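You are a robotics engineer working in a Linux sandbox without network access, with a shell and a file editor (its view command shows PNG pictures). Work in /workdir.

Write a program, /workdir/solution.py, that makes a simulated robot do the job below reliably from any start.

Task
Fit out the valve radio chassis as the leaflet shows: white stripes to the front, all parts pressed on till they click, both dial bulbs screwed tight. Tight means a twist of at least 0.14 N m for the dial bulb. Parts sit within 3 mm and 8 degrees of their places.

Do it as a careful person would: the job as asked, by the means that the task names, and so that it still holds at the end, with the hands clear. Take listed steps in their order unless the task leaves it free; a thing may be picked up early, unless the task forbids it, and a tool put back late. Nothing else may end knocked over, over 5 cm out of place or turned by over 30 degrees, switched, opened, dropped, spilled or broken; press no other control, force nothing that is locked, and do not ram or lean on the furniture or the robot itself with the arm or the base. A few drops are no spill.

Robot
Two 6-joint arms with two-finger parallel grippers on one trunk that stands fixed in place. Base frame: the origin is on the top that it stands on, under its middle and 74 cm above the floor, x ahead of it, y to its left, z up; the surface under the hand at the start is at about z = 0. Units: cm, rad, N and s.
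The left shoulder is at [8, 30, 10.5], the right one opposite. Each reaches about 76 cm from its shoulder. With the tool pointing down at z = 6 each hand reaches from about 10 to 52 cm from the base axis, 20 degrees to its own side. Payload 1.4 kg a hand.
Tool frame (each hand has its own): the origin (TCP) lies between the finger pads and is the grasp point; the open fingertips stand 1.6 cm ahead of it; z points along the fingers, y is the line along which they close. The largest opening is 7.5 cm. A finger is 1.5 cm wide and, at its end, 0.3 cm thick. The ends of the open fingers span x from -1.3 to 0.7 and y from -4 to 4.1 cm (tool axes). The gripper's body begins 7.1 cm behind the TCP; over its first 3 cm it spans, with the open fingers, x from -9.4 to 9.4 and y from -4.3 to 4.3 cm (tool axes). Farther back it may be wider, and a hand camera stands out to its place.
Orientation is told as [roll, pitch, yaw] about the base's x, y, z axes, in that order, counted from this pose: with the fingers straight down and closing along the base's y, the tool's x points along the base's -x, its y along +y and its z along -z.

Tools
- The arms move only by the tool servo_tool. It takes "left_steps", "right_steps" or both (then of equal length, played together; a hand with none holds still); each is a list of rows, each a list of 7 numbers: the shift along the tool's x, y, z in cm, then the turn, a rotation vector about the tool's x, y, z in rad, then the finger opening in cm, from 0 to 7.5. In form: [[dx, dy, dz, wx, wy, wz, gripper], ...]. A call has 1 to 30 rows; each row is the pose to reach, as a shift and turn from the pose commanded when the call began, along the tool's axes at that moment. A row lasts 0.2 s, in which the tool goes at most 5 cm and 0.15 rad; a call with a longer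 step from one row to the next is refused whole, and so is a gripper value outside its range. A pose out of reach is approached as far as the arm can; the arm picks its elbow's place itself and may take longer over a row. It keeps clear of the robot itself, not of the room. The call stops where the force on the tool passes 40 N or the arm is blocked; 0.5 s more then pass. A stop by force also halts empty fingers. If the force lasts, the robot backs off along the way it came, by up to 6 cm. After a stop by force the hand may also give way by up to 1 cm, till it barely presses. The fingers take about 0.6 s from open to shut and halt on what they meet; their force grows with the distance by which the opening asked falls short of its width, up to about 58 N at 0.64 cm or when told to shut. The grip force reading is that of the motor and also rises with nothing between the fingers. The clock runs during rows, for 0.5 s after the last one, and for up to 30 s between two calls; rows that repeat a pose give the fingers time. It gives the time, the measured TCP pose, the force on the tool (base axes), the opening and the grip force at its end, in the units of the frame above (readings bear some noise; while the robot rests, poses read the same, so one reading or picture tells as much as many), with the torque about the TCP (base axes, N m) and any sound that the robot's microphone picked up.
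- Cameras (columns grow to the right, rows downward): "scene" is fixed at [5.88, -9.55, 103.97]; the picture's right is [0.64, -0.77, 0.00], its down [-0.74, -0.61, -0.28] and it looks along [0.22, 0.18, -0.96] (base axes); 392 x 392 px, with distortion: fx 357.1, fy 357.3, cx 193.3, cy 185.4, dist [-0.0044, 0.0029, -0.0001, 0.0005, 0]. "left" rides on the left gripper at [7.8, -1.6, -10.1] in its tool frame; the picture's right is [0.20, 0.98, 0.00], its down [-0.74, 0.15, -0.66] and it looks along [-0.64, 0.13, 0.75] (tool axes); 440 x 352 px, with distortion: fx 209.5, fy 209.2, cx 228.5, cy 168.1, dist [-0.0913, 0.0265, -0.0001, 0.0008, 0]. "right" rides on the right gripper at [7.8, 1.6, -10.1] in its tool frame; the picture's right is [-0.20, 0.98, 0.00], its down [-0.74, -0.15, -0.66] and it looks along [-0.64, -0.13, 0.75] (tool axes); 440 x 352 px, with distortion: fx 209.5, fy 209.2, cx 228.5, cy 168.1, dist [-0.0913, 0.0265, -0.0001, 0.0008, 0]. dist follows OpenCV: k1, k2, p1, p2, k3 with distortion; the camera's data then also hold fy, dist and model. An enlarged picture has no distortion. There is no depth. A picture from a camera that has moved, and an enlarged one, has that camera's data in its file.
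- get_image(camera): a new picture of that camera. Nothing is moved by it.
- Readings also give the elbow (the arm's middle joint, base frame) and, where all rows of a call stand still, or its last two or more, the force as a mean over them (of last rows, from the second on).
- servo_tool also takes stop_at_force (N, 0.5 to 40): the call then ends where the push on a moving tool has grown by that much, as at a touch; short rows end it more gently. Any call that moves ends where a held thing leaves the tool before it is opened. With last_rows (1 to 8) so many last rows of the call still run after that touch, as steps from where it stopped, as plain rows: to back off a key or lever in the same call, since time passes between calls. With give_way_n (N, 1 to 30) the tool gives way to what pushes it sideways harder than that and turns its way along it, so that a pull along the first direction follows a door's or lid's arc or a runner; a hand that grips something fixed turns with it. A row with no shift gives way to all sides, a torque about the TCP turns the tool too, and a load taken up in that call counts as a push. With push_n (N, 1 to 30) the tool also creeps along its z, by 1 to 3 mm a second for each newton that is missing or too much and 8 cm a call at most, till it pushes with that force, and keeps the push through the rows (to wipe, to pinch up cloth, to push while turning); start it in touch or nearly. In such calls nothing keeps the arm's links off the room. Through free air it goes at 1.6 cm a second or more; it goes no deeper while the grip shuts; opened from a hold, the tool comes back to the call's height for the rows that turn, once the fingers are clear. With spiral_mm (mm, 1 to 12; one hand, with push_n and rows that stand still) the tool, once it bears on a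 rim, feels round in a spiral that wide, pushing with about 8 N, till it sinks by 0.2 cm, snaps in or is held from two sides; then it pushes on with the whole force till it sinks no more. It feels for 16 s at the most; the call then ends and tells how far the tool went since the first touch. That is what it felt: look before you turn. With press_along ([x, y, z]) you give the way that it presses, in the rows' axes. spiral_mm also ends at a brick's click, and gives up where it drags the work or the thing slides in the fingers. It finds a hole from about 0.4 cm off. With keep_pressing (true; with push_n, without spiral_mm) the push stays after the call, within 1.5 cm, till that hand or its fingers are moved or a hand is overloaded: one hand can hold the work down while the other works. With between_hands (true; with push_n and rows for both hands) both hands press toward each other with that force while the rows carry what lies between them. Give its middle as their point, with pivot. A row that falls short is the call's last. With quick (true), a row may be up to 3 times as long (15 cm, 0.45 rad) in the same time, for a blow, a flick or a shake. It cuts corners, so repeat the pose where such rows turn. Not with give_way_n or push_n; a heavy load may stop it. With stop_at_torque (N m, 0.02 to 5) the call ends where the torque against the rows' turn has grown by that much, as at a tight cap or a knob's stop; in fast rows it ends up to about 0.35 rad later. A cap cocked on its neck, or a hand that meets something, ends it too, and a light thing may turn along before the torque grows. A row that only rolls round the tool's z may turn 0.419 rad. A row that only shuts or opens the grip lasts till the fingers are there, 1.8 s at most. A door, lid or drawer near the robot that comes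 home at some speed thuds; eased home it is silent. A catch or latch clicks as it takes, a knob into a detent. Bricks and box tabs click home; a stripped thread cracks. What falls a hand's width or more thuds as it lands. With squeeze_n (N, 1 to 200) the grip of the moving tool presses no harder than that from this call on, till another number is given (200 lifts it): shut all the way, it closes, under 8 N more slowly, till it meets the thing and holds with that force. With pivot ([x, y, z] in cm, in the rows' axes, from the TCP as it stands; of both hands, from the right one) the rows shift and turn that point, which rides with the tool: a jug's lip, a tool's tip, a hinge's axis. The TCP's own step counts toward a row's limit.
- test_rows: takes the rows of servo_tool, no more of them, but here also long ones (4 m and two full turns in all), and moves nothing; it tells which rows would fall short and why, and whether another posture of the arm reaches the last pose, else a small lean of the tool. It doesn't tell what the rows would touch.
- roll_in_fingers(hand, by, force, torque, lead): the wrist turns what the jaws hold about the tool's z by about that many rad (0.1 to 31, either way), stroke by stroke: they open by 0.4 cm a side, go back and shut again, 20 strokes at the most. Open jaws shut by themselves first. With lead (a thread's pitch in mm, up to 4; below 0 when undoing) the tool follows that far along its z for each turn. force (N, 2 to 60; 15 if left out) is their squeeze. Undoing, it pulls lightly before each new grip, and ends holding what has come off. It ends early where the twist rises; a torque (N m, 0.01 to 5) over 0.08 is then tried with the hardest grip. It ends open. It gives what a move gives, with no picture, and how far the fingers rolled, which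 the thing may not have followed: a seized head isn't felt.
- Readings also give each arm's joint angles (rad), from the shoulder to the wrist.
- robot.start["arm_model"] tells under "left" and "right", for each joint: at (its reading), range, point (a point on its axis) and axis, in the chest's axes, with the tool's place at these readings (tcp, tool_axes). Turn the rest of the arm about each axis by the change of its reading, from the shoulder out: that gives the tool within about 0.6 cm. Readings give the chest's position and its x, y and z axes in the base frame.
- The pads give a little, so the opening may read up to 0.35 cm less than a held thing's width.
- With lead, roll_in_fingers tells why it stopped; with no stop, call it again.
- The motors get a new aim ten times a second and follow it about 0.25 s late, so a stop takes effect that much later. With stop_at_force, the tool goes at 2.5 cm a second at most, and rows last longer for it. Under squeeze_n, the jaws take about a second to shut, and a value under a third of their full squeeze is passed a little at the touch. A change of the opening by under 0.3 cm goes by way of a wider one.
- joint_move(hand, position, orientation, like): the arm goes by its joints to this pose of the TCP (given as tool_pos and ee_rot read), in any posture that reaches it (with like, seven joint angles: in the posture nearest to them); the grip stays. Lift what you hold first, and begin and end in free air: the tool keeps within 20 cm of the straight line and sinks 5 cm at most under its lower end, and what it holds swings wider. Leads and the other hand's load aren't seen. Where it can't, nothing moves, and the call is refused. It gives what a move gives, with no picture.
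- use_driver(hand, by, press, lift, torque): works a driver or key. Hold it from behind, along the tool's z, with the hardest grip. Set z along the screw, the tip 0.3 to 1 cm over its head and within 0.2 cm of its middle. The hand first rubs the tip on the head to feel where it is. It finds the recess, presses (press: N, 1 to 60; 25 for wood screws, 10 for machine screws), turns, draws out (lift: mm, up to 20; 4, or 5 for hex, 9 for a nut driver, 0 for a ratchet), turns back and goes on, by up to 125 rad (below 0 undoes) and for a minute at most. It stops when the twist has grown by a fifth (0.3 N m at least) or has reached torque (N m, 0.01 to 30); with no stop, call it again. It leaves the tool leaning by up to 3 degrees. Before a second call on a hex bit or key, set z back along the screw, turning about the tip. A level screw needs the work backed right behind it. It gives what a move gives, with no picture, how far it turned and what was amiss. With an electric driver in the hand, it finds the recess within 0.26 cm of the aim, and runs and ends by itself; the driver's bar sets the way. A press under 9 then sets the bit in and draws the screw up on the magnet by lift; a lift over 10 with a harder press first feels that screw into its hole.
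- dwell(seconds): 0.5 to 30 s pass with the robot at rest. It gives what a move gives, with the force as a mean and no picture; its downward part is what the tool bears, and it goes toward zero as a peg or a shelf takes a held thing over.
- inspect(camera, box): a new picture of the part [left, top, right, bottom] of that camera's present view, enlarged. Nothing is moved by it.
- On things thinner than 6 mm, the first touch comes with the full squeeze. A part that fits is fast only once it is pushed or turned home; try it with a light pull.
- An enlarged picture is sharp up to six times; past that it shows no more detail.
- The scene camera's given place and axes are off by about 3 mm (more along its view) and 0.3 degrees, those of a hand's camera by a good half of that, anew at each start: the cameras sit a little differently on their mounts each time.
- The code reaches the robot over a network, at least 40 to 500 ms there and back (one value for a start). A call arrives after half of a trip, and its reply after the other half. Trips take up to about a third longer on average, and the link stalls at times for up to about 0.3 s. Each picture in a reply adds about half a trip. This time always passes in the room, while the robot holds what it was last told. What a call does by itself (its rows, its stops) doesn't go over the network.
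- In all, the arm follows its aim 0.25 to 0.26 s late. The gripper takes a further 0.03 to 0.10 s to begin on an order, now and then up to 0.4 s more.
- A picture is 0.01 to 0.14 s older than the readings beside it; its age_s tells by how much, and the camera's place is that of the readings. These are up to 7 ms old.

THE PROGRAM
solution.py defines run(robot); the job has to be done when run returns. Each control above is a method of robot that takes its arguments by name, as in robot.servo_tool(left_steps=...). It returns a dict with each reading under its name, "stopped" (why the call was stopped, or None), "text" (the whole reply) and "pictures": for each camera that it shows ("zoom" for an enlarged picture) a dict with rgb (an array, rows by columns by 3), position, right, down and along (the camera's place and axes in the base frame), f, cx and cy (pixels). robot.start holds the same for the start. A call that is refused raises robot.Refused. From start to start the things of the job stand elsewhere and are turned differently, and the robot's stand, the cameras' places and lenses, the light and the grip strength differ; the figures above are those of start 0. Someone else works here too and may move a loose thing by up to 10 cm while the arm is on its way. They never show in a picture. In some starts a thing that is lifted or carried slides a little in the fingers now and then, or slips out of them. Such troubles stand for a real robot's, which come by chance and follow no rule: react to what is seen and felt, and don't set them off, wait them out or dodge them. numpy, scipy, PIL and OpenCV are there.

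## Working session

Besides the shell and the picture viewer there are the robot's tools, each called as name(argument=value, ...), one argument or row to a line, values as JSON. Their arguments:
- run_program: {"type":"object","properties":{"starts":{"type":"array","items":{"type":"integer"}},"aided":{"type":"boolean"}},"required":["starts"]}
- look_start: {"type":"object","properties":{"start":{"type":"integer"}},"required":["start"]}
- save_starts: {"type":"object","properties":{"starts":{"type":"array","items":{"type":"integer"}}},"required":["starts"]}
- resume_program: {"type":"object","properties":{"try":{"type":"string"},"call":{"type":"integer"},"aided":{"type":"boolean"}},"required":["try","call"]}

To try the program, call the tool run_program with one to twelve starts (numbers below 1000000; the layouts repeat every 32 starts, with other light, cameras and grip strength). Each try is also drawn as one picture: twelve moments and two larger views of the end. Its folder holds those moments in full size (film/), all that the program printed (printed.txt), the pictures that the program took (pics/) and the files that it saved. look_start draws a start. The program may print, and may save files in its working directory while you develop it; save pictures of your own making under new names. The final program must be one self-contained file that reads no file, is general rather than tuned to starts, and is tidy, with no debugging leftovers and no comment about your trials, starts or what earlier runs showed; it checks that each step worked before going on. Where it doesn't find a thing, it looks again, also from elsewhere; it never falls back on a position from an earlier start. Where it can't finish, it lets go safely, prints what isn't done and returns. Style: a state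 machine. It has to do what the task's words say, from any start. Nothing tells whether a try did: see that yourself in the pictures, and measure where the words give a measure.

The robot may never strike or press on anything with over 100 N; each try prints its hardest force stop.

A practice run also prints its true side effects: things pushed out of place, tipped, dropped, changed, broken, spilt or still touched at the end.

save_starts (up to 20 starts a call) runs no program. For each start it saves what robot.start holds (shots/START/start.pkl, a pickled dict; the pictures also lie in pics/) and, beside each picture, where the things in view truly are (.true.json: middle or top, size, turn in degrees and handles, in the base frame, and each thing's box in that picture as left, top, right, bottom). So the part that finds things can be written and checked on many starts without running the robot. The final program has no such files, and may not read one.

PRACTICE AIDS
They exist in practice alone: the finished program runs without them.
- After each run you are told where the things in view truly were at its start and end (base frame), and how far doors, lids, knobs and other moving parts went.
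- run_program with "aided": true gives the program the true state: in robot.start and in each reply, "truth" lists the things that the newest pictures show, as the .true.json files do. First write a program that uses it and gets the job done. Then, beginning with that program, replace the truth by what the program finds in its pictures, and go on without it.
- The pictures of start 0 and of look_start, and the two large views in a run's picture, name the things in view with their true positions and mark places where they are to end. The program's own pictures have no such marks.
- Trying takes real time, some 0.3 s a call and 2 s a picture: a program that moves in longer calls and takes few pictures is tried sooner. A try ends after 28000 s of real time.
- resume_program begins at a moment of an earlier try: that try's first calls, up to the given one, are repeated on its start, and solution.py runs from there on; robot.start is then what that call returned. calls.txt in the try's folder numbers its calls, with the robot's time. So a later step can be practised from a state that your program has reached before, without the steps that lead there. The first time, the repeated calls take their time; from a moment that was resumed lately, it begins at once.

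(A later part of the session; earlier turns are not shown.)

```bash
cd /workdir && sed -n 1,340p src/h_job.py
```

```text
# ---------------------------------------------------------------- the job
class State(Enum):
    (FIND_CHASSIS, CALIBRATE, SURVEY, SEARCH, CHOOSE, INSPECT, PLAN, APPROACH, GRIP, CARRY, SET_DOWN, INSERT, PRESS, RELEASE,
     SCREW, CHECK, RECOVER, PUT_BY, FINISH, DONE) = range(20)


MOST_TRIES, MOST_MISHAPS, AWKWARD = 12, 60, 12
BULB_PINCH, BULB_SQUEEZE, BULB_TIGHT = 1.1, 45, 0.15


class Task:
    """One place on the chassis that has to be filled."""

    def __init__(self, kind, place):
        self.kind, self.place, self.tries, self.part = kind, place, 0, None
        self.tight = self.done = False


def upward(points):
    return np.c_[points, np.tile(EZ, (len(points), 1))]


class Fitter:
    """The state machine. Each state is the method of its name, and returns the state that comes next."""

    def __init__(self, robot):
        self.robot, self.bench = robot, Bench()
        self.arms = [Arm(robot, side) for side in ("left", "right")]
        self.tasks = [Task(kind, place) for step in STEPS for kind, place in step]
        self.arm, self.views, self.mishaps, self.lost_at = self.arms[0], [], 0, None
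        self.task = self.part = self.course = self.grip_number = self.origin = None
        self.hold = self.first_hold = self.held_width = None
        self.goal = self.plank = self.posture = None
        self.setbacks = 0
        self.seated = self.in_the_way = False

    def run(self):
        state = State.FIND_CHASSIS
        while state is not State.DONE:
            try:
                state = getattr(self, state.name.lower())()
            except (Mishap, self.robot.Refused) as mishap:
                print(f"{state.name.lower()}: {mishap}")
                self.mishaps += 1
                state = State.DONE if state is State.FINISH else State.RECOVER if self.mishaps < MOST_MISHAPS + 5 else State.FINISH
        for task in self.tasks:
            if not task.done:
                print(f"Not done: the {task.kind.name} at {task.place[:2]} on the chassis.")

    # getting about
    def other(self, arm):
        return self.arms[arm is self.arms[0]]

    def room(self, arm, skip=None):
        other = self.other(arm)
        return Room(self.bench.bulk(skip) + other.bulk(other.parking))

    def plan_for(self, part, seat):
        return Plan(part, seat, self.bench, {arm: self.room(arm, part) for arm in self.arms})

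    def travel(self, arm, goal, room, load=NO_LOAD):
        """Moves an arm along a clear way; tells whether there was one."""
        way = route(arm, room, goal, arm.width, load)
        if way is not None:
            self.arm = arm
            arm.follow(*way)
            if not arm.aim_known or np.abs(arm.aim - arm.joints).max() > 0.028:
                arm.renew_aim()
        return way is not None

    def park(self, arm):
        other = self.other(arm)
        return arm.parked() or self.travel(arm, arm.parking, Room(self.bench.bulk() + other.bulk(other.joints)))

    def go(self, arm, goal):
        return self.park(self.other(arm)) and self.travel(arm, goal, self.room(arm))

    def look_out(self, arms, spots, needs, near, skip=None):
        """Takes a camera to where it best shows the spots that need looking at. Tells how well it shows each."""
        offers, solids = [], self.bench.solids(skip)
        for arm in arms:
            ease = arm.novelty * (1 if self.other(arm).parked() else 0.6)
            ease = ease / (1 + 0.1 * np.linalg.norm((arm.lookouts - arm.joints) * JOINT_COSTS, axis=1))
            worth = np.concatenate([arm.sight(q, spots, near) @ needs for q in np.array_split(arm.lookouts, 1 + len(spots) // 80)])
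            best = np.argsort(-worth * ease)[:300]
            best = best[arm.clearance(self.room(arm), arm.lookouts[best], 7.5).min(1) > 1.6][:10 + 1500 // len(spots)]
            eyes = (arm.hand(arm.lookouts[best]) @ CAMERA_MOUNT[arm.side])[:, :3, 3]
            for k, eye, seen in zip(best, eyes, arm.sight(arm.lookouts[best], spots, near)):
                seen[seen > 0] *= ~solids.hide(eye, spots[seen > 0, :3] + 0.2 * spots[seen > 0, 3:6])
                offers.append((seen @ needs * ease[k], arm, arm.lookouts[k], seen))
        for _, arm, q, seen in sorted(offers, key=lambda offer: -offer[0])[:6]:
            arm.novelty *= 1 - 0.8 * kinship(arm.lookouts, q, 0.7)
            if self.go(arm, q):
                return seen
        raise Mishap("no way to a place to look from")

    def come_down(self, q, opening):
        """Lowers the open hand around a thing, and stops if it lands on something."""
        arm = self.arm
        rungs = way_out(arm, self.room(arm), q, opening)[0][::-1]
        arm.follow(rungs[:1], 0.4, opening, rest=1)
        arm.settle(arm.hand(rungs[0]), within=0.15, tries=2)
        halts = sorted({0, *range(max(len(rungs) - 4, 0), len(rungs))})
        for first, last in zip(halts, halts[1:]):
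            arm.glide(dense(rungs[first:last + 1], 0.018), 0.22)
            if arm.hand()[2, 3] > arm.hand(rungs[last])[2, 3] + 0.9:
                raise Mishap("the hand met something on its way down")
        arm.settle(arm.hand(q), tries=3)
        if arm.hand()[2, 3] > arm.hand(q)[2, 3] + 0.4:
            raise Mishap("the hand doesn't get all the way down")

    def rise(self, count):
        """Raises the hand by a few rungs, if the robot lets it."""
        rungs = ladder(self.arm, self.arm.joints, np.zeros(3))[:count + 1]
        if self.arm.barred_on(rungs) is None:
            self.arm.follow(rungs, 0.2)

    def let_go(self, opening):
        """Opens the hand a little, raises it clear and opens it wide."""
        arm = self.arm
        arm.follow([arm.joints], 0.2)
        arm.grip(opening)
        self.hold = None
        rungs = way_out(arm, self.room(arm), arm.joints, opening)[0]
        if arm.barred_on(rungs) is None:
            arm.glide(dense(rungs, 0.01), 0.22)
        elif not self.park(arm):
            raise Mishap("the hand can't be raised")
        arm.grip(7.5)
        if not arm.aim_known:
            arm.renew_aim()

    # seeing
    def take_in(self, shape, fit, T, view, blockers, own=np.zeros((6, 6))):
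        """Shares out between a thing's pose and the hand's what a picture shows them to be off. Gives the thing's pose."""
        arm = self.arm
        if fit.surprise > 3:
            arm.distrust(min(0.01 * fit.surprise ** 2, 0.5))
        fit = fit_shape(shape, fit.T, [view], arm.uncertainty(T[:3, 3]) + own, (3, 2), blockers, T)
        T = arm.learn(fit, T, own)
        arm.aimed(view)
        return T

    def blockers(self, skip=None, chassis=True):
        if self.hold is not None:
            self.part.T = self.arm.hand() @ self.hold
        return self.bench.solids(skip, chassis)

    def sight_chassis(self, view, reach=40):
        """Learns from the chassis in a picture where the hand truly is; tells whether it was seen."""
        T, blockers = self.bench.chassis, self.blockers(chassis=False)
        fit = search_shape(CHASSIS, [T], view, 3 * self.arm.uncertainty(T[:3, 3]), reach, blockers, T)
        fit.surprise *= np.sqrt(3)
        seen = fit.score > 0.3 and fit.count > 100 and fit.surprise < 30 * fit.score - 5
        if seen:
            self.take_in(CHASSIS, fit, T, view, blockers)
        return seen

    def follow_chassis(self):
        """Looks whether the chassis has been moved, and with it what is fitted; tells whether it was seen."""
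        view, old = self.arm.look(), self.bench.chassis
        if self.sight_chassis(view, 50):
            return True
        guesses = [old @ pose(rot_z(turn), place) for place in grid(-10, 10, -10, 10, 5) for turn in (-0.2, -0.07, 0.07, 0.2)]
        own, blockers = spread((9, 9, 0.01), (0.001, 0.001, 0.3)), self.part.kind.shape.solids.at(self.part.T)
        fit = search_shape(CHASSIS, guesses, view, own + self.arm.uncertainty(old[:3, 3]), 35, blockers, level=DECK, tries=8)
        if fit.score > 0.3 and fit.merit() > 3.7 and fit.count > 60:
            self.bench.chassis = self.take_in(CHASSIS, fit, old, view, blockers, own)
            for part in self.bench.parts:
                part.T = self.bench.chassis @ inv(old) @ part.T if part.fitted else part.T
        return self.bench.chassis is not old

    def sight_thing(self, thing, view, own, reach):
        """Finds a part or a plank near where it is thought to be; tells whether it was seen."""
        shape, blockers = thing.kind.shape, self.blockers(thing)
        prior = 2 * self.arm.uncertainty(thing.T[:3, 3]) + own
        pixels = min(reach * view.focal[0] / np.linalg.norm(thing.T[:3, 3] - view.camera[:3, 3]), 90)
        fit = search_shape(shape, [thing.T], view, prior, pixels, blockers, thing.T, count=300)
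        seen = fit.score > 0.22 and fit.count > 40 and fit.surprise < 7
        if seen:
            self.bench.shift(thing, self.take_in(shape, fit, thing.T, view, blockers, own))
        return seen

    def follow_planks(self, view):
        """Looks whether the planks in a picture have shifted."""
        own = spread((4, 4, 0.02), (0.002, 0.002, 0.15))
        for plank in (thing for thing in self.bench.furniture if thing.kind.top):
            shape, old, blockers, doubt = plank.kind.shape, plank.T, self.blockers(plank), self.arm.uncertainty(plank.T[:3, 3])
            stay = fit_shape(shape, old, [view], doubt + 0.01 * own, (8, 5, 3, 2), blockers, count=250)
            if stay.count > 40 and stay.score < 0.35:
                reach = min(7 * view.focal[0] / np.linalg.norm(old[:3, 3] - view.camera[:3, 3]), 70)
                guesses = old @ pose(rot_z(0.07 * np.arange(-4, 5)))
                fit = search_shape(shape, guesses, view, doubt + own, reach, blockers, old, BOARD_TOP, 4, 250)
                if fit.score > max(0.46, stay.score + 0.2) and fit.merit() > 5:
                    self.bench.shift(plank, self.take_in(shape, fit, old, view, blockers, own))

    def refresh(self, view, point):
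        """Corrects the places of the loose things about a point."""
        for thing in self.bench.things(self.part):
            if not thing.fitted and Room(placed(thing.kind.bulk, shifted(thing.T, 30 * EZ))).clearance(np.r_[point + 30 * EZ, 0], 12) < 11:
                prior = spread((0.6, 0.6, 0.02), (0.002, 0.002, 0.01 if thing in self.bench.furniture or thing.upright() else 0.1))
                fit = fit_shape(thing.kind.shape, thing.T, [view], prior, (9, 6, 4, 3, 2), self.blockers(thing), count=200)
                if fit.score > 0.25 and fit.count > 40:
                    self.bench.shift(thing, fit.T, self.part)

    def sight_load(self, view):
        """Sees how the part sits in the fingers, which may not be as it did."""
        kind, hand, blockers = self.part.kind, self.arm.hand(), self.blockers(self.part)
        T = hand @ self.first_hold
        about = lever(T[:3, 3] - hand[:3, 3])
        firm = about @ spread((0.15, 0.15, 0.15), (0.015, 0.03, 0.015), hand[:3, :3]) @ about.T + spread(0, (0, 0, 0.04), T[:3, :3])
        fit = fit_shape(kind.shape, hand @ self.hold, [view], firm, (10, 6, 4, 3, 2), blockers, T, 300)
        if fit.score < 0.3 or fit.surprise > 3.5:
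            guesses = [hand @ pose(rot_y(turn)) @ self.hold for turn in (0, -0.15, 0.15, -0.3, 0.3, -0.5, 0.5)]
            slid = search_shape(kind.shape, guesses, view, 25 * firm, 60, blockers, T, tries=4, count=300)
            if slid.score > max(fit.score + 0.05, 0.2):
                fit, self.first_hold = slid, inv(hand) @ slid.T
        if fit.score > 0.15:
            self.hold = inv(hand) @ fit.T

    def sight_goal(self):
        """Looks at the held part and at where it is to go."""
        arm, kind = self.arm, self.part.kind
        if not self.holding():
            raise Mishap(f"the {kind.name} has slipped out")
        points = np.vstack([apply(arm.hand() @ self.hold, [(0, 0, -kind.tail), (0, 0, min(kind.top, 4))]), self.target()[:3, 3]])
        view = arm.look(points, 3.8 if self.seated else 6.5)
        if self.plank:
            seen = self.sight_thing(self.plank, view, spread((0.4, 0.4, 0.02), (0.002, 0.002, 0.015)), 1.5)
        elif self.seated:
            seen = self.sight_chassis(view) or self.follow_chassis()
        else:
            seen = self.target()[2, 3] < DECK or self.sight_chassis(view) or self.sight_chassis(arm.look())
        self.sight_load(arm.aimed(view))
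        if kind in BLOCKS and self.setbacks < 2 and pins_side(arm.hand() @ self.hold, view, self.blockers(self.part)) < 0:
            self.hold, self.first_hold, self.origin = (T @ BLOCK_FLIP for T in (self.hold, self.first_hold, self.origin))
            self.setbacks = 2
            raise Mishap(f"the {kind.name} is held the wrong way round")
        return seen

    def shown(self, arm, postures, part):
        """What share of a part its neighbours leave in the camera's sight from each posture."""
        points, solids = apply(part.T, part.kind.shape.spots[:, :3]), self.bench.solids(part)
        points[:, 2] = np.maximum(points[:, 2], part.middle()[2])
        return np.array([1 - solids.hide(eye, points).mean() for eye in (arm.hand(postures) @ CAMERA_MOUNT[arm.side])[:, :3, 3]])

    def forget_part(self, near):
        """The part is not where it was thought to be."""
        self.bench.parts.remove(self.part)
        if self.part.handled:
            self.bench.dropped.add(self.part.kind)
        self.part, self.hold, self.lost_at = None, None, near
        return State.SEARCH

    # moving what is held
    def holding(self):
        return self.hold is not None and abs(self.arm.width - self.held_width) < 0.8

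    def seat(self):
        return self.bench.chassis @ pose(p=self.task.place)

    def base(self):
        return self.plank.T if self.plank else self.bench.chassis if self.seated else np.eye(4)

    def target(self, height=0.0):
        return shifted(self.base() @ self.goal, height * EZ)

    def height(self):
        """How far the held part is above its goal."""
        return (self.arm.hand() @ self.hold)[2, 3] - self.target()[2, 3]

    def lower(self, height, speed=0.1, push=0.0):
        arm = self.arm
        path = arm.solve(blend(arm.hand(), self.target(height) @ inv(self.hold), np.linspace(0, 1, 7)))[0]
        arm.glide(path, speed, push, self.target()[:3, 3], rest=1)

    def align(self, height):
        arm, tip = self.arm, apply(self.target(height), -self.part.kind.tail * EZ)
        if arm.solve(self.target(height) @ inv(self.hold))[1] < -0.02:
            raise Mishap(f"the place for the {self.part.kind.name} is out of reach")
        self.lower(height)
        arm.settle(self.target(height) @ inv(self.hold), tip, 0.05)
        if np.linalg.norm(apply(arm.hand() @ self.hold, -self.part.kind.tail * EZ)[:2] - tip[:2]) > 0.5:
            raise Mishap(f"the {self.part.kind.name} can't be brought over its place")

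    def stir(self, height, radius):
        """Feels for the holes in a circle while pressing lightly."""
        phase = np.linspace(0, 4 * np.pi, 29)
        swell = np.minimum(np.minimum(phase, phase[::-1]) / 2, 1)
        turns = 0.4 * radius * swell * np.sin(1.5 * phase) * (self.part.kind.turns < AZIMUTHS)
        shifts = radius * swell[:, None] * rot_z(phase)[:, :, 0]
        path = self.arm.solve(self.target(height) @ pose(rot_z(turns), shifts) @ inv(self.hold))[0]
        self.arm.trace(path, 1.5, self.target()[:3, 3])

    def strokes(self, pinch):
        """The ways to turn a bulb, the best first: an arm and its tool's poses along one stroke."""
        turns, offers = np.arange(-2 * np.pi, 2 * np.pi, 0.1), []
        for arm in self.arms:
            for lean in (0, 0.25, -0.25, 0.5, -0.5):
                tools = pose(rot_z(-turns) @ rot_y(lean) @ TOOL_DOWN, pinch) @ pose(p=-1.15 * EZ)
                q, margin = arm.solve(tools)
                gaps = arm.clearance(self.room(arm, self.part), q, 2.6)
                free = (margin > 0.04) & (gaps.min(-1) > 0.3) & (gaps[:, -1] > 1.1) & (gaps[:, TIP_BALLS:].min(-1) > 0.7)
                for run in np.split(np.arange(len(turns)), np.flatnonzero(np.diff(free)) + 1):
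                    if free[run[0]] and len(run) > 5:
                        stroke = run[max(len(run) - 30, 0) // 2:][:30]
                        worth = np.log(len(stroke)) + 0.25 * (arm is self.arm) - 2.5 * abs(lean) - 0.3 * arm.shyness(q[stroke[0]])
                        offers.append((worth, arm, tools[stroke]))
        return [offer[1:] for offer in sorted(offers, key=lambda offer: -offer[0])]

    # the states
    def find_chassis(self):
        for arm in self.arms:
            self.park(arm)
        fit = seek_chassis(View(self.robot.get_image(camera="scene")["pictures"]["scene"]))
        spots = upward(grid(15, 40, -30, 55, 4, DECK))
        needs = np.ones(len(spots))
        for _ in range(8):
            if fit.score > 0.38 and fit.count > 150:
                self.bench.chassis = fit.T
                return State.CALIBRATE
            needs *= 1 - 0.8 * self.look_out(self.arms, spots, needs, 35)
            fit = seek_chassis(self.arm.look())
        return State.FINISH

    def calibrate(self):
        spots, self.views = upward(apply(self.bench.chassis, grid(-8, 8, -14, 14, 4, SOCKET_TOP))), []
        for arm in self.arms:
            nears = [30, 20, 15]
            for _ in range(6):
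                if nears:
                    self.look_out([arm], spots, np.ones(len(spots)), nears[0])
                    view = arm.look()
                    if self.sight_chassis(view, 70 if len(nears) == 3 else 50):
                        self.views.append((arm, view))
                        nears.pop(0)
            if len(nears) == 3:
                raise Mishap(f"the {arm.side} hand doesn't see the chassis")
```

```bash
cd /workdir && sed -n 340,670p src/h_job.py
```

```text
                raise Mishap(f"the {arm.side} hand doesn't see the chassis")
        return State.SURVEY

    def survey(self):
        bench = self.bench
        spots = upward(bench.cells(3))
        needs = np.ones(len(spots))
        for _ in range(13):
            needs *= 1 - 0.85 * self.look_out(self.arms, spots, needs, 32)
            self.views.append((self.arm, self.arm.look()))
            self.sight_chassis(self.views[-1][1])
            self.views[-1][1].maps = None
        for arm in self.arms:
            arm.gain[:] = white_balance([view for owner, view in self.views if owner is arm], bench)
        views, self.views = [view for _, view in self.views], []
        for kind in FURNITURE:
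            bench.furniture.append(Thing(kind, seek_furniture(kind, views, bench)))
        seek_parts(views, bench)
        bench.surveyed = True
        return State.SEARCH

    def search(self):
        bench = self.bench
        spots = upward(bench.cells(3))
        needs = np.ones(len(spots))
        if self.lost_at is not None:
            needs = 0.01 + np.exp(-(np.linalg.norm(spots[:, :2] - self.lost_at[:2], axis=1) / 11) ** 2)
        for _ in range(12):
            if not any(map(bench.missing, KIT)):
                break
            needs *= 1 - 0.8 * self.look_out(self.arms, spots, needs, 24)
            view = self.arm.look()
            self.sight_chassis(view)
            self.follow_planks(view)
            seek_parts([view], bench, anywhere=True)
        else:
            bench.mistakes = []
        self.lost_at = None
        return State.CHOOSE

    def choose(self):
        uncovered = [task.place[:2] for task in self.tasks if not task.done and task.kind is not CAN]
        for task in self.tasks:
            if not task.done and task.tries < MOST_TRIES and not (task.kind is CAN and task.place[:2] in uncovered):
                break
        else:
            return State.FINISH
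        if self.mishaps >= MOST_MISHAPS:
            return State.FINISH
        if task is not self.task:
            for arm in self.arms:
                arm.novelty[:], arm.troubles = 1, []
        self.task, self.part, self.in_the_way = task, task.part, False
        task.tries += 1
        if task.part:
            return State.SCREW
        loose = [part for part in self.bench.parts if part.kind is task.kind and not part.fitted]
        if not loose:
            task.tries += 3
            return State.SEARCH
        self.part = min(loose, key=lambda part: np.linalg.norm(part.middle() - self.seat()[:3, 3]) + 30 * part.snags - 50 * part.handled)
        return State.INSPECT

    def inspect(self):
        part, kind = self.part, self.part.kind
        spots = upward(part.ends() + kind.radius * EZ)
        if kind.stripe is not None and part.upright():
            turned = part.T @ TURNS[::2]
            spots = np.c_[apply(turned, kind.stripe[1, :3])[:, 0], turned[:, :3, :3] @ kind.stripe[1, 3:]]
        needs, part.stripe_seen = np.ones(len(spots)), False
        for _ in range(6):
            if part.misses >= 2:
                self.bench.mistakes.append((kind, part.middle()))
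                return self.forget_part(part.middle())
            needs *= 1 - 0.9 * np.minimum(2 * self.look_out(self.arms, spots, needs, 20, part), 1)
            arm, wide = self.arm, self.arm.look()
            self.sight_chassis(wide)
            self.follow_planks(wide)
            view, blockers = arm.look(part.ends(), kind.radius + 2.5), self.blockers(part)
            fit = locate(part, view, self.bench, arm.uncertainty(part.T[:3, 3]))
            if fit.score < 0.2:
                part.misses += 1
                continue
            part.T = levelled(kind, fit.T)
            if kind in BLOCKS:
                side = pins_side(part.T, view, blockers)
                part.T = part.T @ BLOCK_FLIP if side < 0 else part.T
                if not side and not (part.upright() and part.T[2, 3] > BOARD_TOP - 0.5):
                    part.misses += 0.5
                    continue
            turn = stripe_turn(part, view, blockers) if kind.stripe is not None and part.upright() else None
            if turn is not None:
                part.T, part.stripe_seen = part.T @ pose(rot_z(turn)), True
            if self.sight_thing(part, view, resting(part.T, 1.0), 0.3):
                self.refresh(arm.aimed(wide), part.middle())
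                if kind.stripe is None or part.stripe_seen or not part.upright():
                    break
        return State.PLAN

    def plan(self):
        part, seat, parts = self.part, None if self.in_the_way else self.seat(), self.bench.parts
        self.course = self.plan_for(part, seat)
        if self.course.cost > AWKWARD and not self.in_the_way:
            gaps = {other: np.linalg.norm(other.middle() - [part.middle(), seat[:3, 3]], axis=1).min() for other in parts}
            near = [other for other in sorted(parts, key=gaps.get) if other is not part and not other.fitted and gaps[other] < 14]
            for other in near[:3]:
                parts.remove(other)
                eased = self.plan_for(part, seat).cost < self.course.cost - 4
                parts.append(other)
                if eased and self.plan_for(other, None).cost < AWKWARD:
                    self.part, self.in_the_way = other, True
                    return State.INSPECT
        return State.APPROACH

    def approach(self):
        part, grips = self.part, self.course.grips
        for arm, number in self.course.picks():
            q = arm.solve(part.T @ grips.tools[number])[0]
            rungs, room = way_out(arm, self.room(arm), q, grips.openings[number])
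            rungs = ladder(arm, q, np.zeros(3))[len(rungs) - 1:][:5]
            shown = self.shown(arm, rungs, part)
            goals = (arm.solve(T @ grips.tools[number])[0] for T, _, _ in self.course.goals(arm, number)[:3])
            if room > -0.15 and shown.max() > 0.4 and self.park(self.other(arm)) and arm.allowed(q) and any(map(arm.allowed, goals)):
                if self.go(arm, rungs[np.argmax(shown - 0.08 * np.arange(len(rungs)))]):
                    break
            arm.troubles.append(q)
        else:
            self.task.tries += 0.5
            if self.course.cost < np.inf and self.task.tries < MOST_TRIES:
                return State.PLAN
            raise Mishap(f"no way to take hold of the {part.kind.name}")
        self.grip_number, self.posture = number, q
        view = arm.look(part.ends(), part.kind.radius + 2.0)
        if not self.sight_thing(part, view, resting(part.T, 0.2), 2.0) or arm.solve(part.T @ grips.tools[number])[1] < -0.01:
            arm.troubles.append(q)
            return State.CHOOSE
        return State.GRIP

    def grip(self):
        arm, part, grips, number = self.arm, self.part, self.course.grips, self.grip_number
        self.come_down(arm.solve(part.T @ grips.tools[number])[0], grips.openings[number])
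        low, lift = arm.hand(), part.kind.lift + 0.2
        arm.grip(0.0)
        self.origin, self.held_width = part.T, arm.width
        part.misses = part.misses + 1 if arm.width < 0.3 else 0
        if abs(arm.width + 0.12 - grips.widths[number]) > (0.45 if number < len(grips.exact) else 1.5):
            raise Mishap(f"the fingers don't have the {part.kind.name} as they should")
        arm.glide(arm.solve(shifted(low, np.outer(np.linspace(0, lift, 6), EZ)))[0], 0.15, rest=1)
        if arm.hand()[2, 3] - low[2, 3] < 0.5 * lift:
            raise Mishap(f"the {part.kind.name} doesn't come up")
        hold = inv(low) @ part.T
        self.hold = self.first_hold = shifted(hold, -apply(hold, grips.pinches[number])[1] * EY)
        self.setbacks, arm.snapped, part.handled = 0, False, True
        return State.CARRY

    def carry(self):
        arm, kind = self.arm, self.part.kind
        room, load = self.room(arm, self.part), moved_balls(self.hold, kind.balls)
        goals = self.course.goals(arm, self.grip_number) if self.setbacks < 2 and self.task.tries < MOST_TRIES else []
        back = [(self.origin, False, self.bench.plank_under(kind, self.origin))]
        for T, self.seated, self.plank in chain(goals, back, self.course.refuges(arm, self.grip_number)):
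            self.goal = inv(self.base()) @ T
            heights = (kind.rise if self.seated else kind.tail) + np.array([1.2, 0.8, 0.4])
            q, margins = arm.solve(shifted(T, np.outer(np.r_[heights, 0], EZ)) @ inv(self.hold))
            above, self.posture = q[np.argmax(margins > min(0.01, margins[2] - 1e-6))], q[-1]
            if margins[2:].min() > -0.005 and arm.allowed(q[-1]) and self.travel(arm, above, room, load):
                return State.INSERT if self.seated or self.plank else State.SET_DOWN
            arm.troubles.append(self.posture)
        raise Mishap(f"no way to carry the {kind.name}")

    def set_down(self):
        if not self.plank:
            if not self.sight_goal() and self.setbacks < 2:
                raise Mishap(f"the place for the {self.part.kind.name} doesn't show")
            self.align(0.5)
        for depth in (0.3, 0.7, 1.1, 1.5, 1.9):
            self.lower(-depth, 0.06)
            if self.height() > 0.3 - depth:
                break
        return State.RELEASE

    def insert(self):
        arm, kind = self.arm, self.part.kind
        rise, entry = (kind.rise, kind.entry) if self.seated else (kind.tail, kind.tail)
        if not self.sight_goal():
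            raise Mishap(f"the place for the {kind.name} doesn't show")
        if rise > entry + 1:
            self.align(rise + 0.3)
            self.sight_goal()
            self.align(rise + 0.3)
        for radius in (0.18, 0.35, 0.5):
            self.align(entry + 0.25)
            self.sight_goal()
            self.align(entry + 0.25)
            self.lower(entry - 0.65, 0.04, 1.5)
            caught = entry - (0.16 if kind is BULB else 0.3)
            if self.height() > caught or kind is BULB:
                self.stir(entry - 0.65, radius)
            if self.height() < caught or arm.snapped:
                return State.PRESS if self.seated and kind is not BULB else State.RELEASE if self.seated else State.SET_DOWN
        raise Mishap(f"the {kind.name} doesn't go in")

    def press(self):
        arm = self.arm
        for push in np.arange(4, self.part.kind.push + 1, 4):
            if not arm.snapped:
                q = arm.solve(self.target(max(self.height() - 0.4, -0.2)) @ inv(self.hold))[0]
                arm.follow([q + arm.give(q, self.target()[:3, 3], push)], 0.2, rest=2)
        return State.RELEASE

    def release(self):
        part = self.part
        part.T = self.target(max(self.height(), 0) if self.seated and not self.arm.snapped else 0)
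        if self.seated and part.kind is BULB:
            self.task.part, part.fitted = part, True
        elif self.seated and self.arm.snapped and self.height() < 0.4:
            self.task.done = part.fitted = True
        self.let_go(self.held_width + FINGER_PLAY)
        return State.CHECK if self.seated and part.kind is not BULB else State.CHOOSE

    def screw(self):
        seat = self.seat()
        for arm, tools in self.strokes(seat[:3, 3] + BULB_PINCH * EZ)[:8]:
            self.posture, end = arm.solve(tools[[0, -1]])[0]
            if self.park(self.other(arm)) and arm.allowed(self.posture) and arm.allowed(end):
                if self.go(arm, way_out(arm, self.room(arm), self.posture, 2.6)[0][-1]):
                    break
        else:
            raise Mishap("no room to turn the dial bulb")
        view = arm.look(self.part.ends(), 4.5)
        self.sight_chassis(view)
        if not self.sits(view, 0.7):
            self.task.part, self.task.tight, self.part.fitted = None, False, False
            return State.CHOOSE
        self.come_down(arm.solve(tools[0])[0], 2.6)
        task, twists = self.task, [0.05]
        for _ in range(int(260 / len(tools)) + 4):
            arm.grip(0.0, BULB_SQUEEZE)
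            if not 1.1 < arm.width < 1.52:
                raise Mishap("the fingers don't have the dial bulb as they should")
            # Should the fingers slide off during a stroke, the next one is a short one that tests the twist.
            was_tight, task.tight = task.tight, True
            stroke = tools[:10] if was_tight else tools
            arm.glide(arm.solve(stroke)[0], 0.95, 2.0, seat[:3, 3], rest=1)
            task.tight = arm.twist > np.median(twists) + BULB_TIGHT
            if was_tight and task.tight:
                task.done, self.part.T = True, shifted(seat, -0.2 * EZ)
                self.let_go(2.6)
                return State.CHOOSE
            if task.tight:
                arm.follow([arm.joints], 0.2)
            else:
                twists.append(arm.twist)
            arm.grip(2.6)
            arm.glide(arm.solve(stroke[::-1])[0], 1.0)
            arm.settle(tools[0], within=0.1, tries=2)
        raise Mishap("the dial bulb doesn't get tight")

    def sits(self, view, within):
        """Whether a picture shows the part on its seat, no higher than so much."""
        part, seat = self.part, self.seat()
        fit = fit_shape(part.kind.shape, part.T, [view], spread((0.05, 0.05, 0.3), 0.03), (8, 5, 3, 2), self.blockers(part), count=300)
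        return fit.score > 0.15 and fit.T[2, 3] - seat[2, 3] < within

    def check(self):
        if not self.task.done:
            view = self.arm.look(self.part.ends(), 4.5)
            self.sight_chassis(view)
            self.task.done = self.part.fitted = bool(self.arm.snapped and self.sits(view, 0.3))
        if not self.task.done:
            self.arm.troubles.append(self.posture)
        return State.CHOOSE

    def recover(self):
        arm = self.arm
        if not self.bench.surveyed:
            self.bench.furniture = []
            return State.FIND_CHASSIS
        if self.posture is not None:
            arm.troubles.append(self.posture)
        if self.part is not None:
            self.part.snags += 1
        arm.play([arm.aim] * 2)
        if self.holding():
            self.setbacks += 1
            if self.seated and arm.snapped:
                return State.RELEASE
            if self.setbacks > 4:
                return State.PUT_BY
            self.rise(2)
            return State.CARRY
        dropped = self.hold is not None
        if arm.opening < 7.4:
            self.let_go(max(arm.width + 0.6, min(self.held_width or 0, 4)))
        elif not arm.aim_known:
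            self.rise(3)
            arm.renew_aim()
        if dropped:
            return self.forget_part(arm.hand()[:3, 3])
        return State.CHOOSE

    def put_by(self):
        """Lowers a part that can't be carried anywhere onto what is under it."""
        arm = self.arm
        for _ in range(40):
            lower = shifted(arm.hand(), -0.8 * EZ)
            arm.glide(arm.solve(blend(arm.hand(), lower, np.linspace(0, 1, 3)))[0], 0.1, rest=1)
            if arm.hand()[2, 3] > lower[2, 3] + 0.5:
                break
        self.part.T = arm.hand() @ self.hold
        self.bench.dropped.add(self.part.kind)
        self.let_go(self.held_width + FINGER_PLAY)
        return State.CHOOSE

    def finish(self):
        if self.holding():
            self.put_by()
        elif self.arm.opening < 7.4:
            self.let_go(max(self.arm.width + 0.6, 2.6))
        for arm in sorted(self.arms, key=lambda arm: arm is not self.arm):
            self.park(arm)
        return State.DONE


def run(robot):
    Fitter(robot).run()
```

```bash
cd /workdir && cat src/f_bench.py
```

```text
# ---------------------------------------------------------------- what is known of the bench
TRUNK = [post_at(0, 0, 5.2, 0, 8), post_at(0, 0, 3.5, 0, 90), block_at((-70, -3, 0), (0, 3, 90))]
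ARM_PLATES = [block_at(base - (4.0, 10.0, 0), base + (4.0, 10.0, 0.4)) for base in ARM_BASE.values()]
# As seen from the chassis: the room's corner, and what lies on either side of the kit.
WALLS = [block_at((42, -120, 0), (60, 120, 120)), block_at((-100, -130, 0), (60, -92, 120))]
OTHER_WORK = [block_at((-16, -110, 0), (20, -51, 6)), block_at((-25, 38, 0), (42, 90, 10))]
ROBOT_SOLIDS = Solids([hull_planes(np.vstack([r * circle(8) + (x, y, z) for z in (0, top)]))
                       for x, y, r, top in ((0, 0, 5.2, 8), (0, 0, 2.5, 90), (6, 30, 4.5, 14), (6, -30, 4.5, 14))])


class Thing:
    def __init__(self, kind, T):
        self.kind, self.T, self.misses, self.snags = kind, T, 0, 0
        self.fitted = self.handled = self.stripe_seen = False

    def middle(self):
        return apply(self.T, self.kind.middle)

    def upright(self):
        return self.T[2, 2] > 0.8

    def ends(self):
        return apply(self.T, [(0, 0, -self.kind.tail), (0, 0, self.kind.top)])


class Bench:
    def __init__(self):
        self.chassis, self.furniture, self.parts, self.surveyed = None, [], [], False
        self.mistakes, self.dropped = [], set()

    def things(self, skip=None):
        return [thing for thing in self.furniture + self.parts if thing is not skip]

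    def bulk(self, skip=None):
        bulk = TRUNK + ARM_PLATES + [piece for thing in self.things(skip) for piece in placed(thing.kind.bulk, thing.T)]
        if not self.surveyed:
            bulk.append(block_at((-40, -120, -20), (90, 120, 13)))
        if self.chassis is None:
            return bulk + [block_at((50, -120, 0), (90, 120, 30)), block_at((-70, -120, 0), (90, -50, 120))]
        if not self.furniture:
            bulk += [piece for kind in FURNITURE for piece in placed(kind.bulk, self.chassis @ kind.usual)]
        return bulk + placed(CHASSIS_BULK + WALLS + OTHER_WORK, self.chassis)

    def solids(self, skip=None, chassis=True):
        solids = ROBOT_SOLIDS + CHASSIS.solids.at(self.chassis) if chassis and self.chassis is not None else ROBOT_SOLIDS
        return Solids(solids.bodies + [body for thing in self.things(skip) for body in thing.kind.shape.solids.at(thing.T).bodies])

    def level(self, points, rim=0.0):
        """The height of the ground at these points, with the tops taken so much wider than they are."""
        heights = np.zeros(len(points))
        for T, (length, width, z) in [(self.chassis, (10.4, 16.4, DECK))] + [(f.T, f.kind.top) for f in self.furniture if f.kind.top]:
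            heights[(np.abs(apply(inv(T), points)[:, :2]) < (length + rim, width + rim)).all(1)] = z
        return heights

    def within(self, points):
        """Whether points lie on the part of the mat where the kit is laid out."""
        x, y = apply(inv(self.chassis), points)[:, :2].T
        return (points[:, 0] > -9) & (x < 41) & (y > -53) & (y < 37)

    def cells(self, step):
        """Points all over the open bench."""
        cells = apply(self.chassis, grid(-40, 40, -51, 38, step, 1.0))
        cells[:, 2] += self.level(cells)
        taken = Room(TRUNK + [post_at(*base[:2], 6.0, 0, 14) for base in ARM_BASE.values()]
                     + [piece for f in FURNITURE[:2] for piece in placed([block_at((0, -21, 0), (30, 21, 9))], self.chassis @ f.usual)])
        return cells[self.within(cells) & (taken.clearance(np.c_[cells, np.zeros(len(cells))]) > 0)]

    def free_for(self, kind, poses):
        """Whether such a part could be at these poses: nothing else is there, nor was it looked for there in vain."""
        bulk = TRUNK + placed(CHASSIS_BULK, self.chassis) + [piece for other in self.things() for piece in placed(other.kind.bulk, other.T)]
        bulk += [post_at(x, y, 1.5, 0, 20) for other, (x, y, _) in self.mistakes if other is kind]
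        return Room(bulk).clearance(moved_balls(poses, np.array([(0, 0, kind.top / 2, 0.0)])))[:, 0] > 0.3

    def plank_under(self, kind, T):
        """The plank in whose holes a part sits at this pose, if it does."""
        sits = T[2, 2] > 0.8 and abs(T[2, 3] - BOARD_TOP) < 0.6
        return next((thing for thing in self.furniture if sits and thing.kind is kind.holes[0]), None)

    def shift(self, thing, T, but=None):
        """Takes a thing to be at a new pose, and with a plank the loose parts on it."""
        for part in self.parts if thing.kind in (BOARD, RACK) else []:
            if part is not but and not part.fitted and (np.abs(apply(inv(thing.T), part.middle())[:2]) < thing.kind.top[:2]).all():
                part.T = T @ inv(thing.T) @ part.T
        thing.T = T

    def missing(self, kind):
        return KIT.count(kind) - sum(part.kind is kind for part in self.parts)


# ---------------------------------------------------------------- finding things in pictures
def seek_chassis(view):
    """The best match for the chassis anywhere before the robot."""
    places = grid(12, 44, -44, 60, 8)
    places = places[view.shows(places + DECK * EZ)]
    if not len(places):
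        return Fit(np.eye(4))
    scale = view.focal[0] / np.linalg.norm(places - view.camera[:3, 3], axis=1).mean()
    guesses = [pose(rot_z(yaw), place) for place in places for yaw in (-0.15, -0.05, 0.05, 0.15)]
    fit = search_shape(CHASSIS, guesses, view, spread((9, 9, 0.3), (0.01, 0.01, 0.2)), np.clip(5 * scale, 15, 35), level=DECK, tries=6)
    fit.T = pose(rot_z(np.arctan2(fit.T[1, 0], fit.T[0, 0])), fit.T[:3, 3] * (1, 1, 0))
    return fit


def seek_furniture(kind, views, bench):
    """Where a piece of furniture stands: first by its colours, then by its edges."""
    T, rng, blockers = bench.chassis @ kind.usual, np.random.default_rng(0), bench.solids()
    seen = [view.spot_matches(kind.shape.spots, T[None], blockers)[1].sum() for view in views]
    views = [views[k] for k in np.argsort(seen)[::-1][:8]]
    spots = kind.shape.spots
    swapped = np.c_[spots[:, :6], spots[0, 6:] + MAT - spots[:, 6:]]
    for size in (4.0, 3.0, 2.0, 1.0, 0.5):
        steps = np.vstack([np.zeros(3), size * rng.normal(size=(250, 3))])
        poses = T @ pose(rot_z(0.02 * steps[:, 2]), steps * (1, 1, 0))
        matches, weights = np.concatenate([view.spot_matches(spots, poses, Solids()) for view in views], -1)
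        matches -= np.hstack([view.spot_matches(swapped, poses)[0] for view in views])
        T = poses[np.argmax((matches * weights).sum(1) / (weights.sum(1) + 10))]
    return fit_shape(kind.shape, T, views, spread((0.7, 0.7, 0.01), (0.001, 0.001, 0.02)), (8, 5, 3, 2), blockers, count=200).T


def white_balance(views, bench):
    """The gains at which one camera shows the mat in its usual colour."""
    cells, blockers = bench.cells(2), bench.solids()
    cells = cells[bench.level(cells) == 0] * (1, 1, 0)
    colours = np.vstack([sample(view.rgb, view.project(cells)[0][None])[0][view.shows(cells, 4, blockers)] for view in views])
    return MAT / np.median(colours, 0) if len(colours) > 30 else np.ones(3)


def hunches(kind, view, bench, blockers, rests):
    """Poses at which a picture has the colours of such a part: for each of a few places, the likeliest ways to lie."""
    pixels = 2.0 * np.argwhere(view.paint(kind.colour)[::2, ::2] > 0.45)[:, ::-1]
    poses, ways = [np.zeros((0, 4, 4))], [np.zeros(0)]
    for way, (level, upright) in enumerate(rests if len(pixels) else []):
        rest = kind.rests(upright)
        height = level + apply(rest[0], kind.middle)[2]
        points = np.unique(np.rint(view.on_level(pixels, height) / 0.5), axis=0) * 0.5 * (1, 1, 0) + height * EZ
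        points = points[bench.within(points)]
        points = points[(bench.level(points, 0.5) == min(level, DECK)) | (bench.level(points, -0.5) == min(level, DECK))]
        points = points[::len(points) // 1500 + 1]
        points = points[view.shows(points, 4, blockers)]
        points = points[::len(points) * len(rest) // 5000 + 1] * (1, 1, 0) + level * EZ
        poses.append(shifted(rest, points[:, None]).reshape(-1, 4, 4))
        ways.append(np.tile(100 * way + np.arange(len(rest)) // 4, len(points)))
    poses, ways, chosen = np.concatenate(poses), np.concatenate(ways), []
    if len(poses):
        scores = colour_share(kind, poses, [view])
        centres = apply(poses, kind.middle)[:, 0]
        for _ in range(KIT.count(kind) + 2):
            near = np.flatnonzero((np.linalg.norm(centres - centres[np.argmax(scores)], axis=1) < 3.0) & (scores > 0.2))
            order = near[np.argsort(-scores[near])]
            chosen += list(poses[order[np.sort(np.unique(ways[order], return_index=True)[1])[:6]]])
            scores[near] = 0
    return chosen


def colour_share(kind, poses, views, blockers=None):
    """For each pose: how far the pictures have the part's colours there, and others round about."""
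    total, seen = 0.0, 1.0
    size = np.hypot(kind.radius, max(kind.middle[2], kind.top - kind.middle[2])) + 0.5
    for view in views:
        matches, weights = view.spot_matches(kind.shape.spots, poses, blockers)
        centres, depth = view.project(apply(poses, kind.middle)[:, 0])
        ring = centres[:, None] + (size * view.focal[0] / np.maximum(depth, 1))[:, None, None] * circle(12)[:, :2]
        halo = sample(view.paint(kind.colour), ring).mean(1, keepdims=True)
        total, seen = total + ((matches - 0.7 * halo) * weights).sum(1), seen + weights.sum(1)
    return total / seen


def resting(T, shift, tilt=0.02):
    """The covariance of a part that rests on something, known to so many centimetres."""
    turn = 0.3 * shift if abs(T[2, 2]) < 0.9 else 0.6 * shift
    return spread((shift, shift, 0.1 + 3 * tilt), (tilt, tilt, turn))


def appraise(kind, fit, view, blockers, least=0.0):
    """Makes a fit's score count the part's colours too; tells what share of it is in sight."""
    matches, weights = view.spot_matches(kind.shape.spots, fit.T[None], blockers)
    facing = view.facing(kind.shape.spots, fit.T[None])
    fit.score *= np.clip(1.3 * (matches * weights).sum() / (weights.sum() + 0.3), least, 1.0)
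    return weights.sum() / (facing[facing > 0.2].sum() + 1e-6)


def confirm(kind, T, views, blockers):
    """Fits a part to the pictures that show it best, and scores how far they bear it out."""
    middle = apply(T, kind.middle)
    views = [view for view in views if view.shows(middle[None], 12, blockers)[0]]
    views = sorted(views, key=lambda view: np.linalg.norm(view.camera[:3, 3] - middle) ** 2 / (view.camera[2, 3] - middle[2]))
    steps, weights, scores = [np.zeros(6)], [0.3], [1e-3]
    for view in views[:3]:
        fit = fit_shape(kind.shape, T, [view], resting(T, 0.5, 0.02 if T[2, 2] > 0.9 else 0.06), (5, 3, 2), blockers, count=150)
        weights.append(appraise(kind, fit, view, blockers) ** 2)
        steps.append(difference(fit.T, T))
        scores.append(fit.score)
        if sum(weights) > 1.4 and max(scores) < 0.05:
            break
    return Fit(nudged(T, np.average(steps, 0, np.multiply(weights, np.square(scores)))), score=np.average(scores, 0, weights))


def candidates(kind, views, bench, anywhere):
    """Fits of a kind of part to the pictures, where such parts are usually laid out or anywhere."""
    blockers, (plank, places, rests) = bench.solids(), USUAL[kind]
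    if anywhere:
        levels = (0.0, BOARD_TOP, DECK, SOCKET_TOP) if kind in bench.dropped else (0.0, BOARD_TOP)
        stands = kind.stands or (kind in BLOCKS and kind in bench.dropped)
        rests = [(level, upright) for level in levels for upright in (True, False)[not stands or level == SOCKET_TOP:]]
        rests += [(TRANSFORMER_TOP, False)] * (kind in BLOCKS)
    guesses = [thing.T @ pose(p=(x, y, BOARD_TOP)) for thing in bench.furniture if thing.kind is plank for x, y in places]
    guesses = np.array(guesses + [T for view in views for T in hunches(kind, view, bench, blockers, rests)]).reshape(-1, 4, 4)
    if not len(guesses):
        return []
    shares, middles = colour_share(kind, guesses, views, blockers), apply(guesses, kind.middle)[:, 0]
    shares[:len(places)] += 0.1 if rests else 1.0
    shares[~bench.free_for(kind, guesses)] = -1
    found, wanted = [], bench.missing(kind)
    while shares.max() > 0.05 and len(found) < wanted + 4 and sum(fit.score > 0.3 for fit in found) < wanted:
        near = np.flatnonzero(np.linalg.norm(middles - middles[np.argmax(shares)], axis=1) < 3.0)
        tried = []
        for T in guesses[near[np.argsort(-shares[near])]]:
            if len(tried) < 4 and all(abs(T[2, 3] - U[2, 3]) > 0.3 or T[:3, 2] @ U[:3, 2] < 0.8 for U in tried):
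                tried.append(T)
        found.append(max((confirm(kind, T, views, blockers) for T in tried), key=lambda fit: fit.score))
        found[-1].score += 0 if rests else 0.15
        shares[near] = -1
    return found


def seek_parts(views, bench, anywhere=False):
    """Adds to the bench the missing parts that the pictures show: first the plain cases, then those that are left."""
    for least in (0.33, 0.2) if anywhere else (0.33, 0.14):
        found = [(kind, fit) for kind in filter(bench.missing, KINDS) for fit in candidates(kind, views, bench, anywhere)]
        for kind, fit in sorted(found, key=lambda pair: -pair[1].score):
            if fit.score > least and bench.missing(kind) and bench.free_for(kind, fit.T[None])[0]:
                bench.parts.append(Thing(kind, fit.T))


def levelled(kind, T):
    """The same pose of a lying part, turned about its axis as its symmetry allows till its x points down."""
    if T[2, 2] > 0.8:
        return T
    turn = np.arctan2(-T[2, 1], -T[2, 0])
    return T @ pose(rot_z(np.pi * np.rint(turn / np.pi) if kind.turns == 2 else turn))


def locate(part, view, bench, doubt):
    """Finds a part in a close picture: as it is thought to rest or, failing that, in any other way about there."""
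    kind, T, blockers, room = part.kind, part.T, bench.solids(part), Room(bench.bulk(part))
    reach = min(1.6 * view.focal[0] / np.linalg.norm(part.middle() - view.camera[:3, 3]), 90)

    def best(groups, tilt):
        fits = [search_shape(kind.shape, group, view, doubt + resting(group[0], 0.8, tilt), reach, blockers, count=300) for group in groups]
        for fit in fits:
            appraise(kind, fit, view, blockers, 0.7 * (fit.score > 0.43 and (part.handled or kind not in LOOKALIKES)))
            if fit.T[2, 2] < 0.8 and room.clearance(np.r_[apply(fit.T, kind.top / 2 * EZ), kind.lying[2, 3]]) < -0.45:
                fit.score *= 0.6
        return max(fits, key=Fit.merit)

    turned = shifted(np.roll(TURNS, 6, 0) @ shifted(T, -part.middle()), part.middle())
    same = [[T]] if part.upright() else np.split(turned, 2)
    fit = best(same, 0.02)
    if fit.score < 0.3:
        balls = moved_balls(T, kind.balls)
        ground = max(bench.level(part.middle()[None])[0], (balls[:, 2] - balls[:, 3]).min())
        stances = (False, True)[:1 + (kind in bench.dropped)] if kind in BLOCKS else (not part.upright(),)
        ways = [kind.rests(upright) for upright in stances]
        others = [group for way in ways for group in np.array_split(way, max(len(way) // 12, 1))]
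        other = best(same + [shifted(group, part.middle() * (1, 1, 0) + ground * EZ) for group in others], 0.2)
        fit = other if other.merit() > 1.2 * fit.merit() else fit
    return fit


def pins_side(T, view, blockers):
    """Where a picture shows a block's pins: 1 if where they are thought to be, -1 if at its other end, 0 if it doesn't tell."""
    if abs(unit(view.camera[:3, 3] - T[:3, 3]) @ T[:3, 2]) > 0.85:
        return 0
    here, there = (fit_shape(BLOCK_PINS, U, [view], spread(0.07, 0.02), (5, 3, 2), blockers, count=100).score for U in (T, T @ BLOCK_FLIP))
    return int(here > max(2 * there, 0.12)) - int(there > max(2 * here, 0.25))


def stripe_turn(part, view, blockers):
    """By how much the stripe of a standing part is turned from where it is thought to be; None if it doesn't show."""
    turns = np.arange(120) * np.pi / 60
    poses, spots = part.T @ pose(rot_z(turns)), part.kind.stripe
    points = apply(poses, spots[:, :3])
    seen = view.shows(points.reshape(-1, 3), 4, blockers).reshape(len(turns), -1) & (view.facing(spots, poses) > 0.2)
    white = (sample(view.rgb, view.project(points)[0]) * view.gain).min(-1)
    steps = white - np.maximum(np.roll(white, 7, 0), np.roll(white, -7, 0))
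    votes = np.where(seen.sum(1) >= 2, np.where(seen, steps, np.inf).min(1), 0)
    votes = sum(np.roll(votes, k) for k in (-1, 0, 1)) / 3
    return turns[np.argmax(votes)] if votes.max() > 30 else None
```

```bash
cd /workdir && sed -n 60,145p src/a_geom.py; cat exp/x.py; cat sub.py; grep -n "def search_shape" -A45 src/b_vision.py
```

```text
        return np.atleast_2d(points) @ np.swapaxes(T[..., :3, :3], -1, -2) + T[..., None, :3, 3]
    return np.asarray(points, float) @ T[:3, :3].T + T[:3, 3]


def shifted(T, d):
    return pose(T[..., :3, :3], T[..., :3, 3] + d)


def blend(A, B, s):
    s = np.asarray(s, float)[..., None]
    return pose(rot(s * rotvec(B[:3, :3] @ A[:3, :3].T)) @ A[:3, :3], A[:3, 3] + s * (B[:3, 3] - A[:3, 3]))


# ---------------------------------------------------------------- arm kinematics
# Joints are counted alike for both arms: swing, shoulder, elbow, wrist pitch, wrist yaw, roll.
SHOULDER_OUT, SHOULDER_Z, UPPER_ARM, FOREARM, FOREARM_BEND = 2.0, 10.5, 26.4, 25.224, 0.2402
WRIST_LINK, HAND_LENGTH, HAND_OFFSET = 7.406, 16.625, 4.40
JOINT_LOW = np.array([-2.58, -1.536, 0.035, -1.536, -1.536, -2.059])
JOINT_HIGH = np.array([2.58, 2.059, 3.054, 1.536, 1.536, 2.059])
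ARM_BASE = {"left": np.array([6.0, 30.0, 0.0]), "right": np.array([6.0, -30.0, 0.0])}


def joints_from_reading(side, angles):
    s = -1.0 if side == "left" else 1.0
    return np.array([s * angles[0], angles[1], angles[3], angles[4], s * (angles[5] - np.pi / 2), s * angles[6]])


def arm_chain(side, q):
    """Tool pose, and a point and the axis of every joint, for joint angles of any leading shape."""
    q = np.asarray(q, float)
    c, s = np.cos(q[..., :1]), np.sin(q[..., :1])
    out, across = c * EX + s * EY, c * EY - s * EX

    def in_plane(a):
        return np.sin(a) * out + np.cos(a) * EZ

    pitch = np.cumsum(q[..., 1:4], axis=-1)
    shoulder = ARM_BASE[side] + SHOULDER_OUT * out + SHOULDER_Z * EZ
    elbow = shoulder + UPPER_ARM * in_plane(pitch[..., :1])
    wrist = elbow + FOREARM * in_plane(pitch[..., 1:2] - FOREARM_BEND)
    ahead, under = in_plane(pitch[..., 2:]), in_plane(pitch[..., 2:] + np.pi / 2)
    centre = wrist + WRIST_LINK * ahead
    z = np.cos(q[..., 4:5]) * ahead + np.sin(q[..., 4:5]) * np.cross(under, ahead)
    x = np.cos(q[..., 5:]) * under + np.sin(q[..., 5:]) * np.cross(z, under)
    T = pose(np.stack([x, np.cross(z, x), z], -1), centre + HAND_LENGTH * z + HAND_OFFSET * x)
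    zero = np.zeros_like(out)
    return (T, np.stack([zero + ARM_BASE[side], shoulder, elbow, wrist, centre, centre], -2),
            np.stack([zero + EZ, across, across, across, under, z], -2))


def forward(side, q):
    return arm_chain(side, q)[0]


def inverse(side, T):
    """Joint angles for tool poses, and how far the arm is from stretched or folded (below 0: out of reach)."""
    x, z = T[..., :3, 0], T[..., :3, 2]
    centre = T[..., :3, 3] - HAND_LENGTH * z - HAND_OFFSET * x - ARM_BASE[side]
    swing = np.arctan2(centre[..., 1], centre[..., 0])
    c, s = np.cos(swing)[..., None], np.sin(swing)[..., None]
    out, across = c * EX + s * EY, c * EY - s * EX
    pitch = np.arctan2((z * out).sum(-1), z[..., 2]) % (2 * np.pi)
    yaw = -np.arcsin(np.clip((z * across).sum(-1), -1, 1))
    under = np.cos(pitch)[..., None] * out - np.sin(pitch)[..., None] * EZ
    roll = np.arctan2((x * np.cross(z, under)).sum(-1), (x * under).sum(-1))
    radius = np.hypot(centre[..., 0], centre[..., 1])
    r = radius - SHOULDER_OUT - WRIST_LINK * np.sin(pitch)
    h = centre[..., 2] - SHOULDER_Z - WRIST_LINK * np.cos(pitch)
    cosine = (r * r + h * h - UPPER_ARM ** 2 - FOREARM ** 2) / (2 * UPPER_ARM * FOREARM)
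    bend = np.arccos(np.clip(cosine, -1, 1))
    shoulder = np.arctan2(r, h) - np.arctan2(FOREARM * np.sin(bend), UPPER_ARM + FOREARM * np.cos(bend))
    elbow = bend + FOREARM_BEND
    q = np.stack([swing, shoulder, elbow, pitch - shoulder - elbow, yaw, roll], -1)
    return q, np.minimum(bend - 0.25, (radius - 5.0) / 20)


def jacobian(side, q, point=None):
    """Shift (cm) of a point on the tool and turn (rad) of the tool, in base axes, for each joint."""
    T, points, axes = arm_chain(side, q)
    point = T[:3, 3] if point is None else point
    return np.vstack([np.cross(axes, point - points).T, axes.T])


def pose_from_reading(side, reply):
    R = Rotation.from_euler("xyz", reply[side + "_ee_rot"]).as_matrix() @ TOOL_DOWN
    return pose(R, reply[side + "_tool_pos"])
MOST_MISHAPS=14
def sub(path, old, new, count=1):
    path = path if '/' in path else [f for f in __import__('glob').glob('/workdir/src/*.py') if f.split('/')[-1].startswith(path)][0]
    s=open(path).read()
    assert s.count(old)>=1, (path, old)
    assert count!=1 or s.count(old)==1, ('many',path, old)
    open(path,'w').write(s.replace(old,new))
def redo(path, name, new):
    "replaces the def of that name"
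    import re,glob
    path=[f for f in glob.glob('/workdir/src/*.py') if f.split('/')[-1].startswith(path)][0]
    s=open(path).read(); m=list(re.finditer(r'^( *)def %s\('%name,s,re.M)); assert len(m)==1,(name,len(m)); m=m[0]
    e=re.compile(r'\n\n+(?= {0,%d}\S)'%len(m.group(1))).search(s,m.start()); end=e.start() if e else len(s.rstrip('\n'))
    open(path,'w').write(s[:m.start()]+new.strip('\n')+s[end:])
402:def search_shape(shape, guesses, view, prior, reach, blockers=Solids(), mean=None, level=None, tries=3, count=500):
403-    """Fits a shape from the best of many guesses, each slid over the picture (on a level, if one is given)."""
404-    starts = []
405-    eye = view.camera[:3, 3]
406-    for T in guesses:
407-        for value, old, new in best_shifts(shape, T, view, reach, blockers, keep=2):
408-            if level is None:
409-                a, b = view.rays([old, new])
410-                turn = rot(np.cross(a, b))
411-                starts.append((value, pose(turn, eye - turn @ eye) @ T))
412-            else:
413-                a, b = view.on_level([old, new], level)
414-                starts.append((value, shifted(T, b - a)))
415-    starts.sort(key=lambda s: -s[0])
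416-    fits = [fit_shape(shape, T, [view], prior, (6, 4, 3, 2), blockers, mean, count) for _, T in starts[:tries]]
417-    return max(fits, key=Fit.merit, default=Fit(guesses[0]))
```

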